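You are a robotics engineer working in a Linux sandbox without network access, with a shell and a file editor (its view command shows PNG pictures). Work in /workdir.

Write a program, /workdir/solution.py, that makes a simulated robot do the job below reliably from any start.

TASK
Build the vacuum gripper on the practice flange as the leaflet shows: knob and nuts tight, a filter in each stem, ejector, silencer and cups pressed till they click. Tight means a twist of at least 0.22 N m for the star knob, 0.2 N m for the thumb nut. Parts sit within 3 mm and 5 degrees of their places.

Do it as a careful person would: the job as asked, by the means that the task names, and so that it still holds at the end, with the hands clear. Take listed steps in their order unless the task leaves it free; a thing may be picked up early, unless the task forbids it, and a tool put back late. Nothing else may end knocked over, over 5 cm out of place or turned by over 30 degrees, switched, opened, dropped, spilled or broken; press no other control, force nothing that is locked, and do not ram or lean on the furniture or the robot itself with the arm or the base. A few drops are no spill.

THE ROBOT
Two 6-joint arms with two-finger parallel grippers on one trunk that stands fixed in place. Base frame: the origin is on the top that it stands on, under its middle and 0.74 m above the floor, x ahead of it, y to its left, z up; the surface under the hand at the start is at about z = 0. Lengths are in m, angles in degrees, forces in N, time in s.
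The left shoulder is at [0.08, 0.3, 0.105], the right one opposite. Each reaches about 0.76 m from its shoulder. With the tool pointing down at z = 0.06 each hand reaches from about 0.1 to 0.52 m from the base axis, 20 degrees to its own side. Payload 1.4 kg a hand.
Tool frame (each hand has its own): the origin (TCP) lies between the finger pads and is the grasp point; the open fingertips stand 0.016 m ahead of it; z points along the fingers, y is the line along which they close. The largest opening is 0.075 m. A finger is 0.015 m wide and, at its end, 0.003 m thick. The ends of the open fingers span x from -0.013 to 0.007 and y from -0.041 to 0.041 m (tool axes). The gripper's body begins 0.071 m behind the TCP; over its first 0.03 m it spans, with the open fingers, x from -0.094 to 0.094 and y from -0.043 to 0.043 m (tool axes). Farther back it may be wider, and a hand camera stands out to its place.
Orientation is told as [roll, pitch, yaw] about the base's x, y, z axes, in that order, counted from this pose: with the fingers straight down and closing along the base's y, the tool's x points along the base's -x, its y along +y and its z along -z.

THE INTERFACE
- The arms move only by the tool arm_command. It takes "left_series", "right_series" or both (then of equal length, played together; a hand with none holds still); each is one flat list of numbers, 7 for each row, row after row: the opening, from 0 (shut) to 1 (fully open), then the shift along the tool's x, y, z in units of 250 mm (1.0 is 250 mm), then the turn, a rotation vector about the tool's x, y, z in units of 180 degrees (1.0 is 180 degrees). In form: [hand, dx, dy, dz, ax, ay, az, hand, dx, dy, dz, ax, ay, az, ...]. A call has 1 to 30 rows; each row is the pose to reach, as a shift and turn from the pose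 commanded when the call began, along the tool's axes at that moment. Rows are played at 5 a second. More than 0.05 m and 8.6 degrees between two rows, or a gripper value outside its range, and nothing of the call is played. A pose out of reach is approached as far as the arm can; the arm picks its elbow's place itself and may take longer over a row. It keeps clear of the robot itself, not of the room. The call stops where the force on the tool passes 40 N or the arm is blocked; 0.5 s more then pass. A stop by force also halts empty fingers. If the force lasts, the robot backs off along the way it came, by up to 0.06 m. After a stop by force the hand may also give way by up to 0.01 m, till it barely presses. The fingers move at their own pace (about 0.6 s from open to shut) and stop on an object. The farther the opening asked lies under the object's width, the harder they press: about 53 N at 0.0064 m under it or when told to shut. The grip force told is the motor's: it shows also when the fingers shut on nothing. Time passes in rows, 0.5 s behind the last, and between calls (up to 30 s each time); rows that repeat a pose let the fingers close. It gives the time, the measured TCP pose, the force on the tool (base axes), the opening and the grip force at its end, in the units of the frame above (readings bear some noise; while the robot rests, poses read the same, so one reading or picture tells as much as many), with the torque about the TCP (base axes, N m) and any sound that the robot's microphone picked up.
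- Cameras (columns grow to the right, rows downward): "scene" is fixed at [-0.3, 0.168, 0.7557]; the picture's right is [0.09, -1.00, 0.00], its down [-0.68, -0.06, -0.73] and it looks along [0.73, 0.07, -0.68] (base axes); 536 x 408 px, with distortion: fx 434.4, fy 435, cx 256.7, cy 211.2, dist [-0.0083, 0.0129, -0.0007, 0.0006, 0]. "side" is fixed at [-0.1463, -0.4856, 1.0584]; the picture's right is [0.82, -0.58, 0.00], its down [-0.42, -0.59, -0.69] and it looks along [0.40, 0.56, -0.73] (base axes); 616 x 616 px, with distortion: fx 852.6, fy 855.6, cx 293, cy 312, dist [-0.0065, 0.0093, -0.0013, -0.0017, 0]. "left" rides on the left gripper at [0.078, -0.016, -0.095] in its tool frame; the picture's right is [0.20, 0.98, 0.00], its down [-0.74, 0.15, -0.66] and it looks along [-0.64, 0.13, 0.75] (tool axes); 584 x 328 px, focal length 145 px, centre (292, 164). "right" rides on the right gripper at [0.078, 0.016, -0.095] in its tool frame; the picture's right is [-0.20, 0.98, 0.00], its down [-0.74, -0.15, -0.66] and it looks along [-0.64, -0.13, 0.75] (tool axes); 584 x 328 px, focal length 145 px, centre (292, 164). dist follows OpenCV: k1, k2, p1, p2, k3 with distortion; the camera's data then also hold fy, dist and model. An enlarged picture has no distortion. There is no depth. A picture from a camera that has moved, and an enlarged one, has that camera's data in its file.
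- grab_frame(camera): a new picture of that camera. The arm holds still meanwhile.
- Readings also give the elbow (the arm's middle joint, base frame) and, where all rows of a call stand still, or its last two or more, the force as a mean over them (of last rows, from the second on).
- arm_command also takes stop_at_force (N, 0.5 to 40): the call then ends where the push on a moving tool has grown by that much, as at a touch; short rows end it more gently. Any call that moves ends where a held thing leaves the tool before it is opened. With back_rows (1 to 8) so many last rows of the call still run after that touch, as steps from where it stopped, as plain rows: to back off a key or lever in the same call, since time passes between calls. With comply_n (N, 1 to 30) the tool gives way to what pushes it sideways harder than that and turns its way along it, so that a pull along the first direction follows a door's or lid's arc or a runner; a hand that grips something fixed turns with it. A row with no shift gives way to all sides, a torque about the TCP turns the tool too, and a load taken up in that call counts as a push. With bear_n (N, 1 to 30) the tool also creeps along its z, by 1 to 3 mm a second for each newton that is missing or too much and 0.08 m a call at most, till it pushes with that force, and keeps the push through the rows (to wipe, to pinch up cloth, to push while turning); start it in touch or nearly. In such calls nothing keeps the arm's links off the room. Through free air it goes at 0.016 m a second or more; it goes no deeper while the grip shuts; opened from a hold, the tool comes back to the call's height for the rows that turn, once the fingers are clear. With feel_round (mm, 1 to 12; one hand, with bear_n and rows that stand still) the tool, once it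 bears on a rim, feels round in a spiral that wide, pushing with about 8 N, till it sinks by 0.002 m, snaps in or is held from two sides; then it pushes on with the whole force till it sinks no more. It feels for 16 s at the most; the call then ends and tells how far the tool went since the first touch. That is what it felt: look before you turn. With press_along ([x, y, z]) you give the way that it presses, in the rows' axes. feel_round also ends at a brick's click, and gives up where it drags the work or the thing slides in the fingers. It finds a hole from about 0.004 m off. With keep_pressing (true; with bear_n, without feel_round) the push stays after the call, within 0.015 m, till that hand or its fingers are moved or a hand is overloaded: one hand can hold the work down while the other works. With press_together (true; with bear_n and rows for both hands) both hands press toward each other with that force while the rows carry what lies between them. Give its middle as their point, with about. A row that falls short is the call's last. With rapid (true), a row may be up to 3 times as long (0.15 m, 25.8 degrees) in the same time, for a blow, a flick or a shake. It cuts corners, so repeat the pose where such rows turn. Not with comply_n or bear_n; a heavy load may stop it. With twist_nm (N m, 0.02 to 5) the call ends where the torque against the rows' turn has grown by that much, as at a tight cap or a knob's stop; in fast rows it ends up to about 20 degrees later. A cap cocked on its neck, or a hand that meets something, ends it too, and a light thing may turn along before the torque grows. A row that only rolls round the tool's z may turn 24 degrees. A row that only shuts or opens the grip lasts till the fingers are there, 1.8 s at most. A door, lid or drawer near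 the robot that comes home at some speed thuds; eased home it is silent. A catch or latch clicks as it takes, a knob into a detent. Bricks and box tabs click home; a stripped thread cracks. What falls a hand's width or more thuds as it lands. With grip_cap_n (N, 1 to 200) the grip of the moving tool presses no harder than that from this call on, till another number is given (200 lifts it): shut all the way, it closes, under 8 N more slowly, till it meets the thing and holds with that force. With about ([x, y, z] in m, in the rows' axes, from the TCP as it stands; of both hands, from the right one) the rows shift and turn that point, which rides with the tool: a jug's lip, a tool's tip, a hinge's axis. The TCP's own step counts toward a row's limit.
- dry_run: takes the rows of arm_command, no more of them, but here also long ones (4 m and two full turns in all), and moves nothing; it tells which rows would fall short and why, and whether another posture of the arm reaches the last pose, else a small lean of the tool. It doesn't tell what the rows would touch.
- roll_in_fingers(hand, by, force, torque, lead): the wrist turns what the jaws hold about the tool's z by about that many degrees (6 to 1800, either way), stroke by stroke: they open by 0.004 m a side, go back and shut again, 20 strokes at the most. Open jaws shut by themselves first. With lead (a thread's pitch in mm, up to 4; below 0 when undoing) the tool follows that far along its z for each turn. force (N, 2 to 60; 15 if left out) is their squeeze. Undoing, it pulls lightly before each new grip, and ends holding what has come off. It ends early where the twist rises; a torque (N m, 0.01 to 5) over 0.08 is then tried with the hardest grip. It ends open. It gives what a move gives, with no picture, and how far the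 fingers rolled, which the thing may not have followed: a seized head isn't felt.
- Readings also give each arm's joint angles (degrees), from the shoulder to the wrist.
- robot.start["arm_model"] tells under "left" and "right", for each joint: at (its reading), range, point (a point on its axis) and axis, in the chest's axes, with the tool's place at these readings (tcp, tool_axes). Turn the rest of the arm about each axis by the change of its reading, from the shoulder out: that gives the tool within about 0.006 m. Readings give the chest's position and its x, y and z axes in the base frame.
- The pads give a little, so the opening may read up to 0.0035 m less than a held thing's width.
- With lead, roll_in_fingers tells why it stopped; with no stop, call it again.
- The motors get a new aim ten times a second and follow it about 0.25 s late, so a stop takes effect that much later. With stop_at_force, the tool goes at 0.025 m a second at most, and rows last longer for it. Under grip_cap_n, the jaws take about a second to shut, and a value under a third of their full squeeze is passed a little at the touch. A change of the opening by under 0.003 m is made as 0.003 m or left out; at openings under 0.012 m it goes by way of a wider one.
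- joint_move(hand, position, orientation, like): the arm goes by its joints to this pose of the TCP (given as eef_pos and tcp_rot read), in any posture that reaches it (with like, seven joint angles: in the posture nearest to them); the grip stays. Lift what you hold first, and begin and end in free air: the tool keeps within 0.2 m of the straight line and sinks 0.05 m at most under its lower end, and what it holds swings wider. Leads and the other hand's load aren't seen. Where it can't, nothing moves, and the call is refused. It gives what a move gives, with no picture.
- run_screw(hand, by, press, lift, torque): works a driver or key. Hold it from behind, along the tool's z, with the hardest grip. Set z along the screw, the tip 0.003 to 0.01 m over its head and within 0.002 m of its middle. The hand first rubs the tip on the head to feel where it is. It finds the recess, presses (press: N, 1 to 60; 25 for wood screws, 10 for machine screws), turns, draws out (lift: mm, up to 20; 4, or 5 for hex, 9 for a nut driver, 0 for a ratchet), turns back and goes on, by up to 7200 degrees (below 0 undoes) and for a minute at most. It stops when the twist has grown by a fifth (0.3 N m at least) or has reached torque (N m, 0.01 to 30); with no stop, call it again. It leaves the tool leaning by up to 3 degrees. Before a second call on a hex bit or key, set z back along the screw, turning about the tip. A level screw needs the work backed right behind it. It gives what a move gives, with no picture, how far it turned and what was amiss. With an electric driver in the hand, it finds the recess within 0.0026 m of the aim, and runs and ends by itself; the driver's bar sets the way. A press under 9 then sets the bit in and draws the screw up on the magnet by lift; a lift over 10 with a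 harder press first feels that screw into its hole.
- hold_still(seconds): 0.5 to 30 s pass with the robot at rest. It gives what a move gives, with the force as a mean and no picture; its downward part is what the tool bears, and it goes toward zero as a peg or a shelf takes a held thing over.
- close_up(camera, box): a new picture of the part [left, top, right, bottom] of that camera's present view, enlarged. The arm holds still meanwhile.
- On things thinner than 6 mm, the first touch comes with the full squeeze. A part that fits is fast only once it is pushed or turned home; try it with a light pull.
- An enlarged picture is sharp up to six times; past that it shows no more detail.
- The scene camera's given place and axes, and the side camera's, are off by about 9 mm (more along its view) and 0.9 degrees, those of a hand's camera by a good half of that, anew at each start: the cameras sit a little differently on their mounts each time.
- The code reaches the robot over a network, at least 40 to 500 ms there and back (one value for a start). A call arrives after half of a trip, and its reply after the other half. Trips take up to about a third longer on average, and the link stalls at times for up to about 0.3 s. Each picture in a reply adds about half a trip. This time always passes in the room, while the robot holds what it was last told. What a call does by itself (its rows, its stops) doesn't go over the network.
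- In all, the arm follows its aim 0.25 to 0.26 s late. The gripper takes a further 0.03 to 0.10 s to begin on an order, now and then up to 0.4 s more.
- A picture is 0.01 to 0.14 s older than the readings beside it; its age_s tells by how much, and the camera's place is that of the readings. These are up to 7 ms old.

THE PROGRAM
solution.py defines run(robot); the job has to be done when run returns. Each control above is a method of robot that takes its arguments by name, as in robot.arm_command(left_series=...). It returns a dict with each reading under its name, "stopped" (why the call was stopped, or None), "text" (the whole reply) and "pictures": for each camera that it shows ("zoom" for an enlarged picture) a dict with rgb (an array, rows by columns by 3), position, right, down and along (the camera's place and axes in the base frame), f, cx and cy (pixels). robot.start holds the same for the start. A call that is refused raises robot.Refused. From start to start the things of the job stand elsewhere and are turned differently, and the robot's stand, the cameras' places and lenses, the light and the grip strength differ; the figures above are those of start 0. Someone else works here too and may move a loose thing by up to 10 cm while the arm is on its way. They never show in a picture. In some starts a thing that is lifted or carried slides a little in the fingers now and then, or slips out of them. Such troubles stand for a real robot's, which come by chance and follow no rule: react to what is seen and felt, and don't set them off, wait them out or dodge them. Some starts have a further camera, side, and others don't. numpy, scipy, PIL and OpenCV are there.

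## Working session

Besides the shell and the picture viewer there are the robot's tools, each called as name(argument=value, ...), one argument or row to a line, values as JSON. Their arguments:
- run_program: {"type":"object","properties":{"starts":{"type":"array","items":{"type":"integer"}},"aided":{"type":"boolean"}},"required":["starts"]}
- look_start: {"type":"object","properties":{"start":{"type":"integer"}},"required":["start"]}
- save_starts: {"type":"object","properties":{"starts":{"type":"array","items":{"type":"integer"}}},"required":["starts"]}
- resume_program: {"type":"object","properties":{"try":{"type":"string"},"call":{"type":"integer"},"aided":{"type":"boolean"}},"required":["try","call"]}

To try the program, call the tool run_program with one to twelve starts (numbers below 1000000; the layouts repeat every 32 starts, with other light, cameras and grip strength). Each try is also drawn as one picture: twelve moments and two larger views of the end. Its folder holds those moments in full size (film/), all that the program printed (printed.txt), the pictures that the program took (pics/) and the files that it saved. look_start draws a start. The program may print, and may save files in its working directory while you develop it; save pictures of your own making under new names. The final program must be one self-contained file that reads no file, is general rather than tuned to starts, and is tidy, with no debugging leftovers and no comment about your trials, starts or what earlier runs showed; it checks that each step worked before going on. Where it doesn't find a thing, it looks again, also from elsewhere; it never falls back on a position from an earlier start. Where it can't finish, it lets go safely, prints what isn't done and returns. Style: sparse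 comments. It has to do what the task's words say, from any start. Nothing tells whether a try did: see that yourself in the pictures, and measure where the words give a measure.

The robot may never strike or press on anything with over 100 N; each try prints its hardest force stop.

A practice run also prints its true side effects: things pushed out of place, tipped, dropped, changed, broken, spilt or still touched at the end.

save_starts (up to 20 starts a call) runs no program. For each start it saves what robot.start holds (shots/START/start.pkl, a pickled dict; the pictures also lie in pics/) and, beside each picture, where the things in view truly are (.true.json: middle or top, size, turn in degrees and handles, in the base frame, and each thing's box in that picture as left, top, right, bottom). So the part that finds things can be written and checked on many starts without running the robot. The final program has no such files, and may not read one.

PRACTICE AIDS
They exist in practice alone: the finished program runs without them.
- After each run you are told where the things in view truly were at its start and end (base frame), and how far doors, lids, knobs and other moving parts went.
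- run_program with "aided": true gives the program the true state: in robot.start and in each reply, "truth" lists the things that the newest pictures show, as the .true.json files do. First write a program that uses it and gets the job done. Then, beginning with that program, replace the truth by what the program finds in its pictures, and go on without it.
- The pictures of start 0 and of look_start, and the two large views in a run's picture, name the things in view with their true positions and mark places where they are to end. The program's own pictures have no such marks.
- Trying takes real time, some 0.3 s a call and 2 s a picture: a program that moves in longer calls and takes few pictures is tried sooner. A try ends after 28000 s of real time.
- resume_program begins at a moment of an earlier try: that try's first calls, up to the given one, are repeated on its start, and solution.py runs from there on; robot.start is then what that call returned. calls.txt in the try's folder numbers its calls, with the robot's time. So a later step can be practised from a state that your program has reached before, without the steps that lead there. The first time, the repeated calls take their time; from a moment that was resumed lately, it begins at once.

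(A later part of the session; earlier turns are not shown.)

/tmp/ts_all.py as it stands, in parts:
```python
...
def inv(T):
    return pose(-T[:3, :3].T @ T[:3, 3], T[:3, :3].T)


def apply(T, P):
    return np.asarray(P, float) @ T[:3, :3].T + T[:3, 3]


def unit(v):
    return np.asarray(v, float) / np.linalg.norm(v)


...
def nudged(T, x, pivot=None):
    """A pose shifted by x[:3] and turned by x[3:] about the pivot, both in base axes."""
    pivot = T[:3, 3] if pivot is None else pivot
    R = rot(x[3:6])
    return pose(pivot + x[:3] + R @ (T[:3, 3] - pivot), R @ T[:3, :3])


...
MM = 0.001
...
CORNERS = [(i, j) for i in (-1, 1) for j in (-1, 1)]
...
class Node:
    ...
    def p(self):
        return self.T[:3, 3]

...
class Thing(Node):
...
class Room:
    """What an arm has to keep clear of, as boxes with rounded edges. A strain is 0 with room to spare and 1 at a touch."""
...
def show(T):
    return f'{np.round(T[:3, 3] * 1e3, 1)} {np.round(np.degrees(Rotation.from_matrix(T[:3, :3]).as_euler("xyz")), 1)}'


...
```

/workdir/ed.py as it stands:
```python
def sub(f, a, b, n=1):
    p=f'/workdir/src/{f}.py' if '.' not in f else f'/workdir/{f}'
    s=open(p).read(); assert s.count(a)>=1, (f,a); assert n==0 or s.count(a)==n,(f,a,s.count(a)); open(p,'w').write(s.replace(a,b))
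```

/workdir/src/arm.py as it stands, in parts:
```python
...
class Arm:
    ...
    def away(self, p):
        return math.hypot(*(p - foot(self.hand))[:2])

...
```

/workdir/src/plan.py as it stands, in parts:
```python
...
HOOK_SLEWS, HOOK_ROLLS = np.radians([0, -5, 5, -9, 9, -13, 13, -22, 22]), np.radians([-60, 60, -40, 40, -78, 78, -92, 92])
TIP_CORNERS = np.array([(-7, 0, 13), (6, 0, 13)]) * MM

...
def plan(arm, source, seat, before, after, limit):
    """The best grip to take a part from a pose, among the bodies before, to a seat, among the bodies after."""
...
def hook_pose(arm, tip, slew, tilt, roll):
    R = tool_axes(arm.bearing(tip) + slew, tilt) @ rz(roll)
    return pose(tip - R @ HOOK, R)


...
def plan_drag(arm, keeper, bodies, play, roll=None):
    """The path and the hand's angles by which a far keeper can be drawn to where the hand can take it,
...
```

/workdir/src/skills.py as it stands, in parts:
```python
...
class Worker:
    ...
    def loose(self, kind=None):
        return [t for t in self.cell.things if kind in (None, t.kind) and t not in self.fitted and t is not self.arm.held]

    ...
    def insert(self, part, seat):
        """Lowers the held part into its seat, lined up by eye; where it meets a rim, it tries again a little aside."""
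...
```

View /workdir/runs/058_start123/pics/000_side.png

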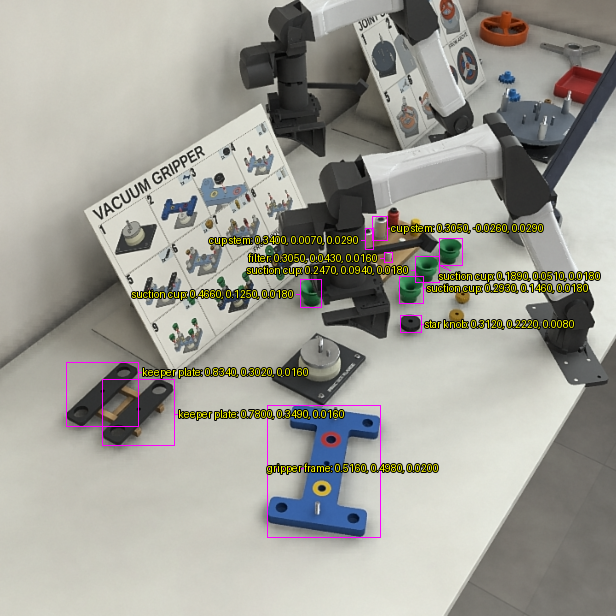

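```bash
cd /workdir; cat top.py; cat src/find.py
```

```text
"""top view of the layouts in the flange's frame"""
import sys; sys.argv=sys.argv[:1]+sys.argv[1:]
import sim; from sim import *
def top(S,size=500,objs=None):
    im=np.full((size*3//4,size,3),235,np.uint8); back=inv(S.flange.T); k=size/1.2
    def px(P): Q=apply(back,P); return np.c_[size/2+Q[:,0]*k, size*0.3-Q[:,1]*k]
    for o in sorted(objs or S.objs,key=lambda o:o.T[2,3]):
        for s in o.shape.solids:
            cv2.fillConvexPoly(im,cv2.convexHull((px(apply(o.T,s.outline[0]))*16).astype(np.int32)),COL[s.cue][::-1],cv2.LINE_AA,4)
    for h in SIDE:
        c=px(foot(h)[None])[0]
        for r in (0.045,0.6,0.7): cv2.circle(im,tuple(int(v) for v in c),int(r*k),(200,0,200),1)
    c=px(np.zeros((1,3)))[0]; cv2.circle(im,tuple(int(v) for v in c),int(0.05*k),(0,0,0),1)
    return im
if __name__=='__main__':
    ims=[]
    for n in map(int,sys.argv[1:]):
        im=top(Sim(n,True)); cv2.putText(im,str(n),(5,20),0,0.7,(0,0,0),2); ims.append(im)
    while len(ims)%4: ims.append(ims[0]*0)
    cv2.imwrite('/workdir/v/top.png',np.vstack([np.hstack(ims[i:i+4]) for i in range(0,len(ims),4)]))


# ---------------------------------------------------------------- finding things

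COUNTS = {'frame': 1, 'tray': 1, 'keeper': 2, 'cup': 4, 'knob': 1, 'nut': 2, 'stem': 4, 'filter': 4, 'silencer': 1, 'ejector': 1}

# For each kind that stands on the table: its colour, and the height (mm) at which its outline is sought.
STOCK = {'flange': ('dark', 7), 'frame': ('blue', 14), 'tray': ('wood', 13), 'keeper': ('dark', 14), 'cup': ('green', 20),
         'knob': ('dark', 11), 'nut': ('yellow', 11)}
POCKETS = ([('stem', (48 * k - 96, 25, TRAY_TOP)) for k in range(4)] + [('filter', (48 * k - 96, -25, 4)) for k in range(4)]
           + [('silencer', (96, -25, TRAY_TOP)), ('ejector', (96, 25, TRAY_TOP))])
RED_AT = {'frame': (PORT_AT, 0, FRAME_THICK), 'tray': (96, 25, 30)}
OBLONG = ('flange', 'frame', 'tray', 'keeper')

# Coloured patches on the leaflet and points on its rules, in mm from its middle.
PRINT = {'green': [(83, -80), (166, -80), (83, -131), (166, -131), (-40, -69), (-61, -86), (7, -88), (-11, -106), (-113, -64)],
         'blue': [(-77, 84), (-54, 76), (-31, 68), (110, -105), (136, -105)], 'dark': [(-183, 69), (-122, 62), (-150, 52), (55, 80)]}
RULES = ([(x, y) for x in (-200, -100, 0, 100, 200) for y in range(-135 if abs(x) > 100 else -45, 120, 15)]
         + [(x, y) for x in range(-190, 200, 30) for y in (122, 34, -55, -143)])


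def grown(image, by):
    return cv2.dilate(np.float32(image), np.ones((2 * by + 1,) * 2))


def sharpness(view):
    """Above 0 at edges, but not in soft shadows or in the picture's grain."""
    fine, coarse = (np.linalg.norm(view.slope(WHITE, blur), axis=2) for blur in (1, 3))
    return fine - 0.5 * coarse - 0.012 - 2 * np.percentile(fine, 35)


def colour_map(view, colour):
    """From 1 where the picture has that colour to -1 where it hasn't. Pale things stand out only by their edges."""
    image = cv2.GaussianBlur(view.image, (0, 0), 0.7)
    level = image.mean(2)
    r, g, b = np.moveaxis(image / (level[..., None] + 0.05), 2, 0)
    tint = np.abs(r - b) + np.abs(g - (r + b) / 2)
    excess = {'blue': lambda: b - r - 0.5, 'green': lambda: g - (r + b) / 2 - 0.3, 'red': lambda: r - g - 0.8, 'wood': lambda: r - b - 0.25,
              'yellow': lambda: np.minimum((r + g) / 2 - b - 0.55, 0.8 - r + g),
              'dark': lambda: np.minimum(0.5 - level, 0.4 - tint),
              'pale': lambda: np.minimum(grown(np.minimum(level - 0.45, 0.35 - tint), 3), 8 * grown(sharpness(view), 1))}[colour]()
    return np.clip(excess / 0.1, -1, 1)


def sample(view, image, P):
    C = apply(inv(view.T), P)
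    uv = np.where(C[..., 2:] > 0.03, view.pixels(C), -9).clip(-9, 9999).astype(np.float32)
    return cv2.remap(image, uv, None, cv2.INTER_LINEAR)


def template(kind, yaw, pitch):
    """Weights that add up to 1/2 over a kind's coloured outline and to -1/2 over a ring round it."""
    shape = SHAPES[kind]
    n = int((shape.radius + 0.022) / pitch)
    P = np.dstack([*np.meshgrid(*[np.arange(-n, n + 1) * pitch] * 2), np.zeros((2 * n + 1,) * 2)]) @ rz(yaw)
    own, other = np.zeros((2, 2 * n + 1, 2 * n + 1), bool)
    for solid in shape.solids:
        mask = own if solid.cue == STOCK[kind][0] else other
        mask |= solid.inside(P + solid.centre[2] * UP)
    away = cv2.distanceTransform(np.uint8(~own), cv2.DIST_L2, 3) * pitch
    ring, own = (away > 0.008) & (away < 0.022), own & ~other
    return np.float32(own / own.sum() - ring / ring.sum()) / 2


def on_bench(flange, P):
    """Whether points lie where parts can stand, and not behind the leaflet with its pictures of them."""
    x, y, _ = np.moveaxis(apply(inv(flange.T), P), -1, 0)
    return (np.abs(x) < 0.65) & (y > -0.45) & (y < np.where(np.abs(x) < 0.24, 0.19, 0.3))


def candidates(cell, view, kind, most=4):
    """Poses at which the view seems to show a new thing of that kind, the likeliest first."""
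    colour, height = STOCK[kind]
    known = [t.body() for t in cell.things] + cell.hands()
    covered = cv2.dilate(np.uint8(view.outlines([p for b in known for p in b.pieces()]) | view.blocked), np.ones((3, 3)))
    pitch = max(0.003, SHAPES[kind].radius / 22)
    x, y = np.meshgrid(np.arange(-0.05, 1.05, pitch), np.arange(-0.85, 0.85, pitch))
    P = np.dstack([x, y, np.full_like(x, height * MM)])
    signs = sample(view, np.where(covered, np.float32(0), colour_map(view, colour)), P)
    signs *= view.T[2, 3] > 0.35 * np.linalg.norm(P - view.T[:3, 3], axis=2)
    yaws = np.radians(np.arange(0, 180, 7.5)) if kind in OBLONG else [0.0]
    scores = np.array([cv2.filter2D(signs, -1, template(kind, yaw, pitch), borderType=cv2.BORDER_CONSTANT) for yaw in yaws])
    score = scores.max(0)
    for flange in cell.all('flange'):
        score *= on_bench(flange, P)
    found, taken = [], [t.p for t in cell.all(kind)]
    while len(found) < most:
        for p in taken:
            score[np.hypot(x - p[0], y - p[1]) < max(0.035, 0.7 * SHAPES[kind].radius)] = 0
        k = np.unravel_index(score.argmax(), score.shape)
        if score[k] < (0.4 if kind == 'tray' else 0.5):
            break
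        found.append(pose([x[k], y[k], 0], rz(yaws[scores[:, k[0], k[1]].argmax()])))
        note('   candidate', kind, show(found[-1]), '%.2f' % score[k])
        taken = [P[k]]
    return found


def right_way(cell, view, kind, T):
    """Of a pose and its half turn: the flange faces the robot, and frame and tray have a red end."""
    def merit(T):
        if kind == 'flange':
            return T[:2, 1] @ T[:2, 3]
        patch = np.mgrid[-12:13:3, -12:13:3, 0:1][..., 0].T * MM + np.array(RED_AT[kind]) * MM
        return sample(view, red, apply(T, patch)).mean() + 0.05 * T[:3, 0] @ cell.all('flange')[0].T[:3, 0]
    red = colour_map(view, 'red')
    return max(T, T @ pose(R=rz(math.pi)), key=merit) if kind == 'flange' or kind in RED_AT else T


def confirm(cell, camera, kind, T):
    """Takes a thing in, if a close-up shows its edges."""
    view = cell.snap(camera, T[:3, 3], SHAPES[kind].radius + 0.025)
    T = right_way(cell, view, kind, T)
    if kind == 'keeper':
        thing = cell.add(kind, raised(T, REST_TOP * MM / 2), None, spread(4, 6, 2, 5))
    else:
        thing = cell.add(kind, T, None, spread(4, 0.2, 0.1, 5 * (kind in OBLONG)))
    cell.belief.sighted(thing, camera, kind in OBLONG)
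    fit = cell.fit(view, [thing])
    draw(fit, [thing])
    twice = any(np.linalg.norm(t.p - fit.bodies[0].T[:3, 3]) < 0.02 for t in cell.all(kind)[:-1])
    if twice or fit.support[0] < 0.6 or fit.count[0] < (150 if kind == 'flange' else 80 if kind in OBLONG else 50):
        cell.forget(thing)
        return None
    cell.belief.accept(fit)
    return thing


def find_leaflet(cell, view):
    """How well the leaflet's print fits the view, and its pose in the flange's frame: first by its colours, then by its rules."""
    free = ~(view.blocked | view.outlines([p for hand in cell.hands() for p in hand.pieces()]))
    level = view.image.mean(2)
    maps = {colour: (colour_map(view, colour) + 1) / 2 for colour in PRINT}
    maps['rule'] = np.clip((cv2.morphologyEx(level, cv2.MORPH_CLOSE, np.ones((5, 5))) - level) / 0.06, 0, 1) * (level > 0.5)
    maps = {name: cv2.GaussianBlur(image * free, (0, 0), 1) for name, image in maps.items()}

    def best(marks, middle, xs, ys, yaws):
        shifts, found = middle[:3, 3] + np.array(list(itertools.product(xs, ys, [0])))[:, None] * MM, []
        for yaw in yaw_of(middle) + np.radians(yaws):
            placed = {name: apply(pose(R=rz(yaw)) @ LEAFLET, np.pad(points, ((0, 0), (0, 1))) * MM) for name, points in marks.items()}
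            score = np.hstack([sample(view, maps[name], apply(cell.all('flange')[0].T, shifts + P)) for name, P in placed.items()]).mean(1)
            found.append((score.max(), yaw, pose(shifts[score.argmax(), 0], rz(yaw))))
        return max(found)[::2]

    fit, rough = best(PRINT, pose([0, 0.27, 0]), range(-120, 140, 4), range(-70, 70, 4), range(-8, 9))
    return fit, best(dict(PRINT, rule=RULES), rough, range(-20, 21, 2), range(-20, 21, 2), np.arange(-6, 6, 0.5))[1]


# Round kinds, which may topple: their colour, the leans (degrees) at which they come to rest, the lean from which they
# safely drop into such a pose, and the heights (mm) at which they can be pinched.
Rests = collections.namedtuple('Rests', 'colour leans slack waists')
RESTS = {'stem': Rests('pale', (0, 95, 180), 7, (25, 11, 35)), 'filter': Rests('pale', (0, 90), 12, (14, 20, 6)),
         'silencer': Rests('yellow', (0, 90, 180), 3, (19, 27, 7)), 'ejector': Rests('red', (0, 90, 180), 3, (19, 27, 7)),
         'knob': Rests('dark', (0, 90, 180, 50), 12, (12,)), 'nut': Rests('yellow', (0, 90, 180, 56), 12, (12,)),
         'cup': Rests('green', (0, 90, 180), 15, (20,))}


def resting(kind, R, p, floor):
    """The pose of a part that rests, turned by R, on a floor with its middle over p."""
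    body = Body(kind, pose(R=R))
    return pose([*(p - body.middle())[:2], floor - body.floor()], R)


def stray_patches(cell, view, kind, most=4):
    """Points at which the view shows a patch of a kind's colour that no known thing explains."""
    colour, shape, pitch = RESTS[kind].colour, SHAPES[kind], 0.002
    solids = [(apply(t.T, s.outline[0]), isinstance(s, Slab) and s.cue != colour) for t in cell.things for s in t.shape.solids]
    known = [points for points, floor in solids if not floor] + [apply(t.T, mark[1]) for t in cell.things for mark in t.shape.marks]
    known += [p for b in cell.hands() + cell.furniture() if b.kind != 'wall' for p in b.pieces()]
    x, y = np.meshgrid(np.arange(-0.05, 1.05, pitch), np.arange(-0.85, 0.85, pitch))
    P = np.dstack([x, y, np.full_like(x, 0.015)])
    signs, covered, floors = (sample(view, cv2.GaussianBlur(np.float32(image), (0, 0), 1), P) for image in (
        (colour_map(view, colour) + 1) / 2, view.outlines(known) | view.blocked, view.outlines([points for points, floor in solids if floor])))
    signs *= (1 - grown(covered, 1)) * (1 - (colour == 'pale') * grown(floors, 1) * grown(1 - floors, 1))
    signs *= view.T[2, 3] > 0.35 * np.linalg.norm(P - view.T[:3, 3], axis=2)
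    size = math.sqrt(shape.radius * (shape.top - shape.bottom) / 2) / pitch
    score = (cv2.GaussianBlur(signs, (0, 0), 0.6 * size) - cv2.GaussianBlur(signs, (0, 0), 2 * size)) * on_bench(cell.all('flange')[0], P)
    found = []
    while len(found) < most and score.max() > 0.08:
        k = np.unravel_index(score.argmax(), score.shape)
        found.append(P[k])
        note('   patch', kind, P[k] * 1e3, '%.2f' % score[k])
        score[np.hypot(x - x[k], y - y[k]) < 2.5 * size * pitch] = 0
    return found


def resting_poses(cell, view, kind, p):
    """The poses in which a part that shows at a point may rest on the table or on a plate, or stand in a hole."""
    uv = view.project(p)
    plates = [(t, s, round(t.p[2] + s.z1, 3)) for t in cell.things for s in t.shape.solids if isinstance(s, Slab)]
    for lean, floor in itertools.product(np.radians(RESTS[kind].leans), {0} | {top for *_, top in plates}):
        middle = view.on_level(uv, floor + Body(kind, resting(kind, ry(lean), p, 0)).middle()[2])
        top, under = max([(0, '')] + [(top, t.kind) for t, s, top in plates if s.inside(apply(inv(t.T), middle))])
        if top == floor:
            for yaw in np.radians(np.arange(0, 360, 30)) if 0 < lean < 3 else [0]:
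                yield resting(kind, rz(yaw) @ ry(lean), middle, floor)
            if under in ('tray', 'frame') and not lean and kind not in STOCK:
                for R in [np.eye(3)] + [rz(yaw) @ ry(0.35) for yaw in np.radians(np.arange(0, 360, 60)) if kind == 'filter']:
                    yield resting(kind, R, middle, floor - 0.01)


def resting_spread(body, xy, z, pitch, yaw):
    """Spread of a round part that turns about its middle, but not about its own axis; from mm and degrees."""
    if abs(body.T[2, 2]) > 0.99:
        return spread(xy, 0.4)
    axes = np.radians([pitch * unit(np.cross(UP, body.T[:3, 2])), yaw * UP])
    return np.hstack([spread(xy, z)[:, :3], turns(axes, body.T[:3, 3] - body.middle())])


def identify(cell, camera, kind, p, least=8):
    """Takes a close-up, and fits the pose that best explains what shows near a point; None if none does."""
    view = cell.snap(camera, p, 0.045)
    others = [t.body() for t in cell.in_view(view)] + cell.hands()

    def ranked(poses, doubt, bar):
        fits = [Fit(view, [body], resting_spread(body, *doubt), others) for body in (Body(kind, T) for T in poses)]
        return sorted(((fit.count[0] * (fit.support[0] - bar), k, fit) for k, fit in enumerate(fits) if fit.count[0] > 30), reverse=True)

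    rough = [fit.bodies[0] for *_, fit in ranked(resting_poses(cell, view, kind, p), (10, 2, 6, 10), 0.3)[:3]]
    if not rough:
        return None
    propped = [entry for entry in ranked([body.T for body in rough], (4, 2, 6, 10), 0.68) if entry[2].bodies[0].floor() > -0.002]
    flat = ranked(resting_poses(cell, view, kind, rough[0].middle()), (4, 0.4, 1, 10), 0.6)
    for merit, _, fit in propped[:1] + flat[:2]: note('     guess', '%.2f/%d %.0f' % (fit.support[0], fit.count[0], merit), fit.bodies[0].middle() * 1e3, 'lean %.0f yaw %.0f' % (math.degrees(lean_of(fit.bodies[0].T)), math.degrees(math.atan2(*fit.bodies[0].T[1::-1, 2]))))
    return max(propped + flat + [(least, 0, None)], key=lambda entry: entry[0])[2]


def admit(cell, fit):
    """Takes in the part that a close-up was identified as."""
    body = fit.bodies[0]
    thing = cell.add(body.kind, body.T, None, resting_spread(body, 2, 0.7, 1, 4))
    cell.belief.sighted(thing, fit.view.camera, toppled(body.T))
    cell.match(fit.view, things=[thing])
```

```bash
cd /workdir; python3 - <<'E'
import sys; sys.path.insert(0,'/workdir')
from ed import sub
s=open('/workdir/src/plan.py').read()
s=s.rstrip('\n')+'''


def corner_pose(arm, keeper, angles, back=0.0):
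    """The rolled hand with its fingers above and below a keeper's nearest corner, or so far back from there."""
    corner = min((apply(keeper.T, np.array([11 * i, 62 * j, 3]) * MM) for i, j in CORNERS), key=arm.away)
    T = hook_pose(arm, corner, *angles)
    return nudged(T, np.r_[-back * unit(T[:3, 2] * [1, 1, 0]), 0, 0, 0])


def plan_tug(arm, keeper, bodies):
    """The hand's angles for tugging a keeper along its rest, by a corner that overhangs, to where it can be hooked."""
    room, found = Room(arm, bodies), []
    for angles in itertools.product(*map(np.radians, (range(-32, 33, 4), range(56, 76, 2), (-92, 92)))) if keeper.p[2] > 0.008 else ():
        strain = room.strain(corner_pose(arm, keeper, angles), TUG_OPENING, (0, 0.01), 1)
        if strain < 1:
            found.append((max(strain, room.strain(corner_pose(arm, keeper, angles, TUG + 0.02), TUG_OPENING, (0, 0.03), 1)), angles))
    for strain, angles in sorted(found)[:3]:
        tugged = corner_pose(arm, keeper, angles, TUG) @ inv(corner_pose(arm, keeper, angles)) @ keeper.T
        if strain < 1 and plan_drag(arm, Thing('keeper', tugged), bodies, 0):
            return angles
    return None
'''
open('/workdir/src/plan.py','w').write(s)
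sub('plan','''TIP_CORNERS =''','''TUG, TUG_OPENING = 0.04, 0.028
TIP_CORNERS =''')
E
cat > /tmp/tg.py <<'E'
import sys,time
sys.argv=['ts.py','057_start123','none']; exec(open('/workdir/ts.py').read())
for ck in (103,354):
    b=g['restore']('057_start123',ck); arm=b.arm
    k=max(b.loose('keeper'),key=lambda t:arm.away(t.p)); print(show(k.T),show(b.cell.leaflets[0]))
    bodies=b.bodies(k)
    if ck==103: bodies=[x for x in bodies if x.kind!='frame']
    room=Room(arm,bodies)
    t=time.time(); a=plan_tug(arm,k,bodies); print(a and np.degrees(a),time.time()-t)
    for roll in (-92,92):
      print('roll',roll)
      for tilt in range(56,76,2):
        print(tilt,' '.join('%4.2f'%min(9.99,room.strain(corner_pose(arm,k,np.radians([s,tilt,roll])),0.028,(0,0.01))) for s in range(-32,33,4)))
E
python3 /tmp/tg.py
```

```text
[837.  300.2  11.6] [  0.1  -0.7 138.7] [ 54. 244.   0.] [ 0.   0.  -2.5]
None 3.574549436569214
roll -92
56 9.99 9.99 9.99 9.99 9.99 9.99 9.99 2.40 2.67 2.96 3.27 3.59 3.94 4.29 4.57 4.80 5.12
58 9.99 9.99 9.99 9.99 9.99 9.99 2.21 2.50 2.77 3.06 3.37 3.69 4.04 4.40 4.60 4.84 5.17
60 9.99 9.99 9.99 9.99 9.99 1.82 2.22 2.60 2.87 3.16 3.47 3.80 4.15 4.42 4.63 4.88 5.22
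62 9.99 9.99 9.99 9.99 1.41 1.83 2.23 2.62 2.98 3.27 3.58 3.91 4.20 4.44 4.64 4.93 5.30
64 9.99 9.99 9.99 9.99 1.41 1.83 2.24 2.63 2.99 3.33 3.65 3.94 4.21 4.45 4.65 4.98 5.45
66 9.99 9.99 9.99 0.97 1.41 1.83 2.24 2.63 2.99 3.33 3.65 3.94 4.21 4.45 4.67 5.10 5.57
68 9.99 9.99 9.99 0.97 1.41 1.83 2.23 2.62 2.99 3.33 3.65 3.94 4.20 4.44 4.74 5.10 5.46
70 9.99 9.99 9.99 1.01 1.40 1.82 2.22 2.61 2.97 3.32 3.63 3.83 4.12 4.42 4.77 5.16 5.53
72 9.99 9.99 1.19 1.19 1.48 1.81 2.21 2.59 2.96 3.27 3.58 3.90 4.17 4.44 4.83 5.22 5.60
74 9.99 9.99 1.37 1.37 1.56 1.82 2.19 2.57 2.93 3.27 3.59 3.88 4.14 4.50 4.90 5.29 5.68
roll 92
56 3.60 3.97 4.31 4.52 5.16 5.88 6.63 7.46 8.29 9.01 9.48 9.99 9.99 9.99 9.99 9.99 9.99
58 3.51 3.88 4.26 4.61 5.11 5.93 6.76 7.59 8.25 8.73 9.43 9.99 9.99 9.99 9.99 9.99 9.99
60 3.45 3.85 4.27 4.70 5.24 6.06 6.89 7.49 7.97 8.75 9.57 9.99 9.99 9.99 9.99 9.99 9.99
62 3.55 3.95 4.28 4.57 5.38 6.20 6.74 7.23 8.06 8.89 9.71 9.99 9.99 9.99 9.99 9.99 9.99
64 3.63 3.87 4.11 4.71 5.51 5.99 6.55 7.38 8.21 8.99 9.46 9.93 9.99 9.99 9.99 9.99 9.99
66 3.47 3.70 4.07 4.78 5.25 5.87 6.70 7.53 8.24 8.72 9.20 9.80 9.99 9.99 9.99 9.99 9.99
68 3.31 3.66 4.08 4.52 5.21 6.03 6.86 7.50 7.98 8.46 9.17 9.86 9.85 9.99 9.99 9.99 9.99
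70 3.38 3.78 4.20 4.63 5.38 6.20 6.76 7.24 7.72 8.46 9.18 9.88 9.73 9.99 9.99 9.99 9.99
72 3.51 3.91 4.33 4.76 5.56 6.03 6.51 6.99 7.72 8.47 9.19 9.90 9.90 9.78 9.99 9.99 9.99
74 3.64 4.04 4.40 4.85 5.31 5.79 6.26 6.97 7.73 8.48 9.22 9.94 9.99 9.61 9.95 9.99 9.99
[836.  299.8  11.9] [  0.1  -0.7 138.6] [ 54. 244.   0.] [ 0.   0.  -2.5]
None 0.3625011444091797
roll -92
56 9.99 9.99 9.99 9.99 9.99 9.99 2.14 2.38 2.65 2.94 3.25 3.58 3.92 4.28 4.61 4.80 5.12
58 9.99 9.99 9.99 9.99 9.99 9.99 2.23 2.48 2.75 3.04 3.35 3.68 4.03 4.39 4.64 4.84 5.17
60 9.99 9.99 9.99 9.99 9.99 1.86 2.26 2.58 2.85 3.15 3.46 3.79 4.13 4.46 4.67 4.89 5.22
62 9.99 9.99 9.99 9.99 1.45 1.87 2.27 2.66 2.96 3.26 3.57 3.90 4.24 4.47 4.68 4.93 5.29
64 9.99 9.99 9.99 9.99 1.45 1.87 2.28 2.66 3.03 3.37 3.68 3.98 4.25 4.48 4.69 4.98 5.44
66 9.99 9.99 9.99 1.02 1.45 1.87 2.28 2.66 3.03 3.37 3.69 3.98 4.25 4.48 4.69 5.09 5.57
68 9.99 9.99 9.99 1.13 1.45 1.87 2.27 2.66 3.02 3.37 3.68 3.97 4.23 4.44 4.74 5.10 5.46
70 9.99 9.99 9.99 1.26 1.44 1.86 2.26 2.65 3.01 3.35 3.64 3.83 4.11 4.46 4.78 5.16 5.53
72 9.99 9.99 1.20 1.49 1.69 1.85 2.25 2.63 2.99 3.26 3.57 3.89 4.20 4.44 4.84 5.23 5.60
74 9.99 9.99 1.44 1.69 1.95 1.97 2.23 2.61 2.97 3.31 3.62 3.91 4.18 4.50 4.90 5.30 5.68
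roll 92
56 3.59 3.96 4.33 4.51 5.16 5.88 6.63 7.46 8.29 9.00 9.46 9.99 9.99 9.99 9.99 9.99 9.99
58 3.50 3.87 4.25 4.60 5.11 5.93 6.76 7.59 8.24 8.72 9.43 9.99 9.99 9.99 9.99 9.99 9.99
60 3.44 3.84 4.26 4.69 5.24 6.06 6.89 7.48 7.96 8.75 9.57 9.99 9.99 9.99 9.99 9.99 9.99
62 3.54 3.94 4.28 4.56 5.37 6.20 6.73 7.23 8.06 8.89 9.71 9.99 9.99 9.99 9.99 9.99 9.99
64 3.63 3.87 4.11 4.71 5.51 5.98 6.55 7.38 8.21 8.98 9.45 9.92 9.99 9.99 9.99 9.99 9.99
66 3.47 3.70 4.07 4.77 5.24 5.87 6.70 7.53 8.24 8.71 9.19 9.84 9.99 9.99 9.99 9.99 9.99
68 3.31 3.65 4.07 4.51 5.21 6.03 6.86 7.49 7.97 8.46 9.17 9.86 9.84 9.99 9.99 9.99 9.99
70 3.37 3.77 4.19 4.62 5.38 6.20 6.75 7.23 7.73 8.46 9.18 9.88 9.77 9.99 9.99 9.99 9.99
72 3.50 3.90 4.31 4.75 5.55 6.03 6.50 6.98 7.73 8.47 9.20 9.91 9.94 9.77 9.99 9.99 9.99
74 3.63 4.03 4.40 4.84 5.31 5.78 6.26 6.97 7.73 8.48 9.22 9.94 9.99 9.65 9.94 9.99 9.99
```

```bash
cd /workdir; wc -l src/*.py; cat b.sh; ./b.sh; cat all.sh; (timeout 500 python3 sim.py mock 0 2>&1 | tail -5)
```

```text
   276 src/arm.py
    58 src/d.py
    92 src/dbg.py
   233 src/find.py
   311 src/job.py
   166 src/kin.py
    28 src/m.py
   274 src/plan.py
    14 src/r.py
   165 src/room.py
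   166 src/shapes.py
   354 src/skills.py
   277 src/vision.py
   213 src/world.py
    15 src/x.py
    12 src/y.py
    16 src/z.py
  2670 total
#!/bin/bash
cd /workdir/src; cat $(for n in kin shapes vision world room arm find plan skills job dbg "$@"; do echo $n.py; done) > ../solution.py; python3 -m py_compile ../solution.py
#!/bin/bash
# all.sh "flags" layouts...
export OMP_NUM_THREADS=1; cd /workdir; f=$1; shift; a=(); b=(); i=0
for n in "$@"; do if ((i++%2)); then b+=($n); else a+=($n); fi; done
python3 sim.py $f ${a[@]} > /tmp/a.txt 2>&1 & python3 sim.py $f ${b[@]} > /tmp/b.txt 2>&1; wait
cat /tmp/a.txt /tmp/b.txt | grep -v "^---\|^calls\|is built" | uniq -c | cut -c5-420
--- 0
The gripper is built.
calls 726 real 49 cpu 50
0: sim 1239s pics 182 aside 3 drags 2 troubles 0 BAD [] ['[457] touch finger nut -0.5  None', '[463] touch finger nut -0.5  None', '[467] touch finger nut -0.5  None', '[471] touch finger nut -0.5  None', '[475] touch finger nut -0.5  None', '[481] touch finger nut -0.5  None', '[487] touch finger nut -0.5  None', '[491] touch finger nut -0.5  None']
```

```bash
cd /workdir; cat src/plan.py
```

```text
# ---------------------------------------------------------------- planning

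# Per kind, in mm: the fingertips' height over the part's origin, its width in the grip, the opening to come at it with,
# and the heights over its seat at which it meets what takes it and at which it comes to rest.
Part = collections.namedtuple('Part', 'floor width opening entry rest')
PARTS = {kind: Part(*np.array(sizes) * MM) for kind, sizes in {
    'frame': (5, 48, 68, 30, 0), 'knob': (6, 34, 48, 14, 7), 'stem': (19, 21, 36, 10, 0), 'keeper': (1.5, 33, 50, 36, 0),
    'nut': (7, 25, 37, 12, 5), 'silencer': (15, 17, 33, 10, 0), 'ejector': (15, 21, 36, 10, 0), 'filter': (18, 10.5, 26, 12, 0),
    'cup': (13, 38, 58, 20, 0)}.items()}
THREADS = {'knob': (1.25 * MM, 0.55), 'nut': (1.0 * MM, 0.45)}  # pitch, and the twist to read (N m), friction included
SNAPS = ('silencer', 'ejector', 'cup')
HEADINGS = {'frame': (0.0, math.pi), 'keeper': (math.pi / 2, -math.pi / 2)}
TILTS = np.radians([16, 10, 22, 28, 3, 33, 37, 41, 45, -6, -14, -22, -29])
SLEWS = np.radians(np.arange(-105, 106, 15))
HOVER, APPROACH = 0.045, 0.028
TURNING_TILTS = np.radians([*range(-48, -30, 2), *range(-30, 36, 6), *range(36, 51, 2)])
HOOK = np.array([0.002, 0, 0.012])
HOOK_SLEWS, HOOK_ROLLS = np.radians([0, -5, 5, -9, 9, -13, 13, -22, 22]), np.radians([-60, 60, -40, 40, -78, 78, -92, 92])
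TUG, TUG_OPENING = 0.04, 0.028
TIP_CORNERS = np.array([(-7, 0, 13), (6, 0, 13)]) * MM

# The tool's pose in the part's frame, the part's turn in its seat, and how far the hand can turn it on from there.
Grip = collections.namedtuple('Grip', 'cost hold turn stroke tilt', defaults=(0, 0, 0))
NO_GRIP = Grip(math.inf, None)
Drag = collections.namedtuple('Drag', 'tips end angles play')


class Seat(Node):
    """A place for a part, on a thing or on the table."""

    def __init__(self, kind, local, parent=None, entry=0.0, final=False):
        super().__init__(local, parent)
        self.kind, self.entry, self.final = kind, entry, final
        self.part, self.grip, self.done, self.failed = None, NO_GRIP, False, []


def stance(kind, heading, tilt):
    R = tool_axes(heading, tilt)
    p = -0.012 * R[:, 2]
    p[2] = PARTS[kind].floor + 0.013 * math.cos(tilt) + 0.007 * abs(math.sin(tilt))
    return pose(p, R)


def best_heading(room, kind, T, tilt, rises, limit, headings):
    """The cost and heading of the handiest stance at a part's pose."""
    bearing, best = room.arm.bearing(T[:3, 3]) - yaw_of(T), (math.inf, 0.0)
    for cost, heading in sorted((0.12 * abs(wrap(h - bearing)), h) for h in headings or bearing + SLEWS):
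        if cost >= best[0]:
            break
        strain = room.strain(T @ stance(kind, heading, tilt), PARTS[kind].opening, rises, min(limit, best[0] - cost))
        if strain < limit:
            best = min(best, (cost + strain, heading))
    return best


def best_stroke(room, kind, T, tilt, rises, limit):
    """The cost, first heading and length of the longest clockwise stroke at a seat."""
    bearing, step = room.arm.bearing(T[:3, 3]) - yaw_of(T), math.radians(10)
    first, best = None, (math.inf, 0.0, 0.0)
    for heading in bearing + step * np.arange(10, -11, -1):
        if room.strain(T @ stance(kind, heading, tilt), PARTS[kind].opening, rises if first is None else rises[:1], limit) >= limit:
            first = None
        elif first is None:
            first = heading
        elif first - heading > 4.5 * step:
            best = min(best, (1.5 / (first - heading), first, first - heading))
    return best


def taking_cost(arm, kind, T, bodies, limit, tilts=TILTS):
    room = Room(arm, bodies + [Body(kind, T)])
    return min(best_heading(room, kind, T, tilt, (0, HOVER), limit, HEADINGS.get(kind))[0] + abs(tilt) for tilt in tilts)


def pressing_hold(arm, part, bodies):
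    """The handiest hold from which a seated part can be pressed home, or None."""
    room, found = Room(arm, bodies), []
    bearing = arm.bearing(part.p) - yaw_of(part.T)
    for tilt, slew in itertools.product(TILTS, SLEWS):
        hold = stance(part.kind, bearing + slew, tilt)
        if arm.can_press(part.T @ hold, part.p):
            strain = room.strain(part.T @ hold, PARTS[part.kind].opening, (0, HOVER / 2, HOVER), 0.95)
            if strain < 0.95:
                found.append((strain + abs(tilt - 0.2) + 0.12 * abs(slew), len(found), hold))
    return min(found)[2] if found else None


def liftable(arm, part, bodies):
    lift = np.vstack([apply(raised(part.T, rise), part.shape.points) for rise in (0.02, 0.035, 0.05, 0.07)])
    room = Room(arm, bodies)
    return room.clearance(lift, room.things).min() > (-0.002 if toppled(part.T) else 0.003)


def plan(arm, source, seat, before, after, limit):
    """The best grip to take a part from a pose, among the bodies before, to a seat, among the bodies after."""
    kind, best = seat.kind, NO_GRIP
    part, goal = Body(kind, source), Body(kind, seat.T)
    if toppled(source) or not liftable(arm, part, before):
        return best
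    here, there = Room(arm, before + [part]), Room(arm, after + [goal])
    rises = (0, seat.entry, seat.entry + APPROACH)
    for tilt in TILTS:
        for headings in [[h] for h in HEADINGS[kind]] if kind == 'frame' else [HEADINGS.get(kind)]:
            cost = 0.5 * abs(tilt - TILTS[0]) + 0.3 * seat.failed.count(tilt) + 0.2 * (seat.final and kind in SNAPS and tilt > 0.5)
            if cost < best.cost:
                taking, heading = best_heading(here, kind, source, tilt, (0, HOVER / 2, HOVER), limit, headings)
                cost += taking
            if cost >= best.cost:
                continue
            if seat.final and kind in THREADS:
                giving, last, stroke = best_stroke(there, kind, seat.T, tilt, rises, limit)
            else:
                giving, last, stroke = *best_heading(there, kind, seat.T, tilt, rises, limit, headings), 0
            if cost + giving < best.cost:
                best = Grip(cost + giving, stance(kind, heading, tilt), last - heading, stroke, tilt)
    return best


def free_spots(arm, part, bodies):
    """Poses on the bench with room around them for a part, the handiest first."""
    flange, room, shape = arm.cell.all('flange')[0], Room(arm, bodies), part.shape
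    rim = shape.points[::1 + len(shape.points) // 40] * [1, 1, 0]
    turns, spots = np.radians([0, 25, -25] if part.kind in OBLONG else [0]), []
    for x, y, turn in itertools.product(np.arange(-0.39, 0.4, 0.03), np.arange(-0.3, 0.13, 0.03), turns):
        p = apply(flange.T, [x, y, 0]) * [1, 1, 0] - shape.bottom * UP
        if 0.22 < arm.away(p) < 0.44:
            T = pose(p, rz(min((arm.bearing(p) + turn - h for h in HEADINGS.get(part.kind, [0])), key=lambda a: abs(wrap(a - yaw_of(part.T))))))
            room_left = room.clearance(np.vstack([apply(T, rim + z * UP) for z in (0.01, 0.045)])).min()
            if room_left > 0.02 and apply(inv(flange.T) @ T, rim)[:, 1].min() > -0.33:
                spots.append((0.5 * np.linalg.norm(p - part.p) + 0.1 * abs(turn) - 5 * min(room_left, 0.06), len(spots), T))
    return [T for *_, T in sorted(spots)]


def pinch(part, waist, heading, tilt):
    """The tool's pose with the pads on a waist of a round part in any pose, and their tips clear of what it rests on."""
    R = tool_axes(heading, tilt)
    T = pose(apply(part.T, waist * MM * UP) - 0.007 * R[:, 2], R)
    return raised(T, max(0, part.floor() + 0.002 - apply(T, TIP_CORNERS)[:, 2].min()))


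def pinches(arm, part, bodies, lean, limit):
    """The handiest holds on a round part from which the hand can put it down at a lean, each with the hand's tilt then."""
    kind, axis, room, found = part.kind, part.T[:3, 2], Room(arm, bodies + [part]), []
    slack = math.radians(RESTS[kind].slack if lean == 0 else 12)
    headings = arm.bearing(part.middle()) + SLEWS if axis[2] < -0.99 else math.atan2(axis[1], axis[0]) + np.array([0, math.pi])
    for waist in RESTS[kind].waists:
        for heading, tilt in itertools.product(headings, TURNING_TILTS):
            T, ends = pinch(part, waist, heading, tilt), []
            hold = inv(part.T) @ T
            for last in TURNING_TILTS:
                R = tool_axes(0, last) @ hold[:3, :3].T
                miss = abs(lean_of(R) - math.radians(lean)) / slack
                low = 1 - lowest(placed(resting(kind, R, part.T[:3, 3], 0) @ hold, room.sole)) / 0.018 if miss < 1 else math.inf
                ends += [(0.4 * miss + max(0, low) + 0.3 * abs(last), last)] * bool(low < limit)
            strain = room.strain(T, PARTS[kind].opening, (0, HOVER / 2, HOVER), limit) if ends else math.inf
            found += [(strain + 0.2 * abs(tilt) + cost, len(found), last, hold) for cost, last in sorted(ends)[:1] if strain < limit]
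        if found:
            return [(last, hold) for *_, last, hold in sorted(found)[:4]]
    return []


def landings(arm, kind, holds, bodies, spots, limit):
    """Seats, with their grips, in which a pinched part can be put down; spot by spot, the handiest first."""
    room = Room(arm, bodies)
    for spot, slew in itertools.product(spots, sorted(SLEWS, key=abs)):
        for last, hold in holds:
            seat = Seat(kind, resting(kind, tool_axes(arm.bearing(spot) + slew, last) @ hold[:3, :3].T, spot, 0))
            seat.grip = Grip(room.strain(seat.T @ hold, PARTS[kind].opening, (0, APPROACH), limit), hold)
            if seat.grip.cost < limit:
                yield seat
                break


def plan_turn(arm, part, bodies, spots):
    """The next step that brings a toppled part upright: a quarter turn, or else a move to where that can be made."""
    lying = RESTS[part.kind].leans[1]
    now, then = (180, lying) if lean_of(part.T) > 2.4 else (lying, 0)
    for lean, limit in itertools.product((then, now), (0.7, 0.9)) if liftable(arm, part, bodies) else ():
        seats = landings(arm, part.kind, pinches(arm, part, bodies, lean, limit), bodies, spots, limit)
        for seat in itertools.islice(seats, 0, 150, 7 if lean == 180 else 1):
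            R = rz(math.atan2(seat.T[1, 2], seat.T[0, 2])) @ ry(math.radians(lean))
            laid = Body(part.kind, resting(part.kind, R, Body(part.kind, seat.T).middle(), 0))
            if lean == then or pinches(arm, laid, bodies, then, 0.7):
                return seat
    return None


def hook_pose(arm, tip, slew, tilt, roll):
    R = tool_axes(arm.bearing(tip) + slew, tilt) @ rz(roll)
    return pose(tip - R @ HOOK, R)


def hook_point(arm, keeper):
    """Where shut fingertips catch a keeper: in its nearer hole."""
    hole = min((apply(keeper.T, [0, s * STEM_AT[1] * MM, 0]) for s in (-1, 1)), key=arm.away)
    return hole + 0.001 * rz(arm.bearing(hole))[:, 0] + 0.003 * UP


def drag_path(arm, keeper, veer, bend):
    """Places of the fingertips, which sink to the table, veer aside for some steps and then head for the arm's foot,
    and poses of the keeper, which trails them."""
    tips, poses = [hook_point(arm, keeper)], [pose(keeper.p * [1, 1, 0])]
    for step in range(16):
        tip = (tips[-1] - 0.02 * rz(arm.bearing(tips[-1]) + veer * (step < bend))[:, 0]) * [1, 1, 0]
        x, y, _ = trail = unit(poses[-1][:3, 3] - tip)
        poses.append(pose(tip + 0.06 * trail, rz(math.atan2(x, -y))))
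        tips.append(tip + max(0.0005, tips[-1][2] - 0.007) * UP)
    return tips, poses


def eased(arm, start, tip, slew, tilt, roll):
    """The hand straightens up as it comes nearer."""
    return hook_pose(arm, tip, slew, math.asin(max(0.4, math.sin(tilt) - 2.6 * (arm.away(start) - arm.away(tip)))), roll)


def hook_angles(room, start, liked):
    """Slews, tilts and rolls at which the hand can hook a point, the handiest and those with the liked roll first."""
    found = []
    for slew, roll in itertools.product(HOOK_SLEWS, HOOK_ROLLS):
        best = (math.inf, 0.0)
        for tilt in itertools.takewhile(lambda tilt: tilt < best[1] + 0.1 or best[0] == math.inf, np.radians(np.arange(28, 73, 1.2))):
            strain = room.strain(hook_pose(room.arm, start, slew, tilt, roll), 0, (0, 0.024), 1)
            if strain < 1:
                best = min(best, (2 * strain + tilt, tilt))
        if best[0] < math.inf:
            found.append((best[0] + 0.5 * abs(slew) + 0.3 * abs(abs(roll) - 1.05) - 0.4 * (roll == liked), slew, best[1], roll))
    return [angles for _, *angles in sorted(found)]


def plan_drag(arm, keeper, bodies, play, roll=None):
    """The path and the hand's angles by which a far keeper can be drawn to where the hand can take it,
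    even if it comes to lie turned by the play (degrees) and that many millimetres short."""
    start, room = hook_point(arm, keeper), Room(arm, bodies)
    outward, ways = unit((start - keeper.p) * [1, 1, 0]), []
    for veer, bend in [(0, 0)] + list(itertools.product(np.radians([-12, 12, -24, 24, -36, 36, -48, 48, -60]), (4, 9))):
        tips, poses = drag_path(arm, keeper, veer, bend)
        if (tips[1] - start) @ outward < 0.002:
            continue
        swept = np.array([apply(T, [[0, y, 0.005] for y in (-0.055, 0, 0.06)]) for T in poses])
        margins = np.minimum.accumulate(room.clearance(swept[3:].reshape(-1, 3)).reshape(-1, 3).min(1))
        ways += [(0.3 * abs(veer) + 0.03 * n - 10 * min(margins[n - 3], 0.05), tips[:n + 1], poses[n])
                 for n in range(4, len(tips), 2) if margins[n - 3] > 0.027 and arm.away(poses[n][:3, 3]) < 0.61]
    choices = hook_angles(room, start, roll)
    for limit, (_, tips, end) in itertools.product((0.6, 0.9), sorted(ways, key=lambda way: way[0]) if choices else []):
        short = play * MM * rz(arm.bearing(end[:3, 3]))[:, 0]
        ends = [end] + [nudged(end, np.r_[short, 0, 0, math.radians(s * play)]) for s in (-1, 1)]
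        if all(taking_cost(arm, 'keeper', T, bodies, 0.6 if T is end else 0.8, np.radians([16, 28, 35, 41, 45])) < math.inf for T in ends):
            for angles in choices:
                if all(room.strain(eased(arm, start, tip, *angles), 0) < limit for tip in tips[:1:-2]):
                    return Drag(tips, end, angles, play)
    return None


def corner_pose(arm, keeper, angles, back=0.0):
    """The rolled hand with its fingers above and below a keeper's nearest corner, or so far back from there."""
    corner = min((apply(keeper.T, np.array([11 * i, 62 * j, 3]) * MM) for i, j in CORNERS), key=arm.away)
    T = hook_pose(arm, corner, *angles)
    return nudged(T, np.r_[-back * unit(T[:3, 2] * [1, 1, 0]), 0, 0, 0])


def plan_tug(arm, keeper, bodies):
    """The hand's angles for tugging a keeper along its rest, by a corner that overhangs, to where it can be hooked."""
    room, found = Room(arm, bodies), []
    for angles in itertools.product(*map(np.radians, (range(-32, 33, 4), range(56, 76, 2), (-92, 92)))) if keeper.p[2] > 0.008 else ():
        strain = room.strain(corner_pose(arm, keeper, angles), TUG_OPENING, (0, 0.01), 1)
        if strain < 1:
            found.append((max(strain, room.strain(corner_pose(arm, keeper, angles, TUG + 0.02), TUG_OPENING, (0, 0.03), 1)), angles))
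    for strain, angles in sorted(found)[:3]:
        tugged = corner_pose(arm, keeper, angles, TUG) @ inv(corner_pose(arm, keeper, angles)) @ keeper.T
        if strain < 1 and plan_drag(arm, Thing('keeper', tugged), bodies, 0):
            return angles
    return None
```

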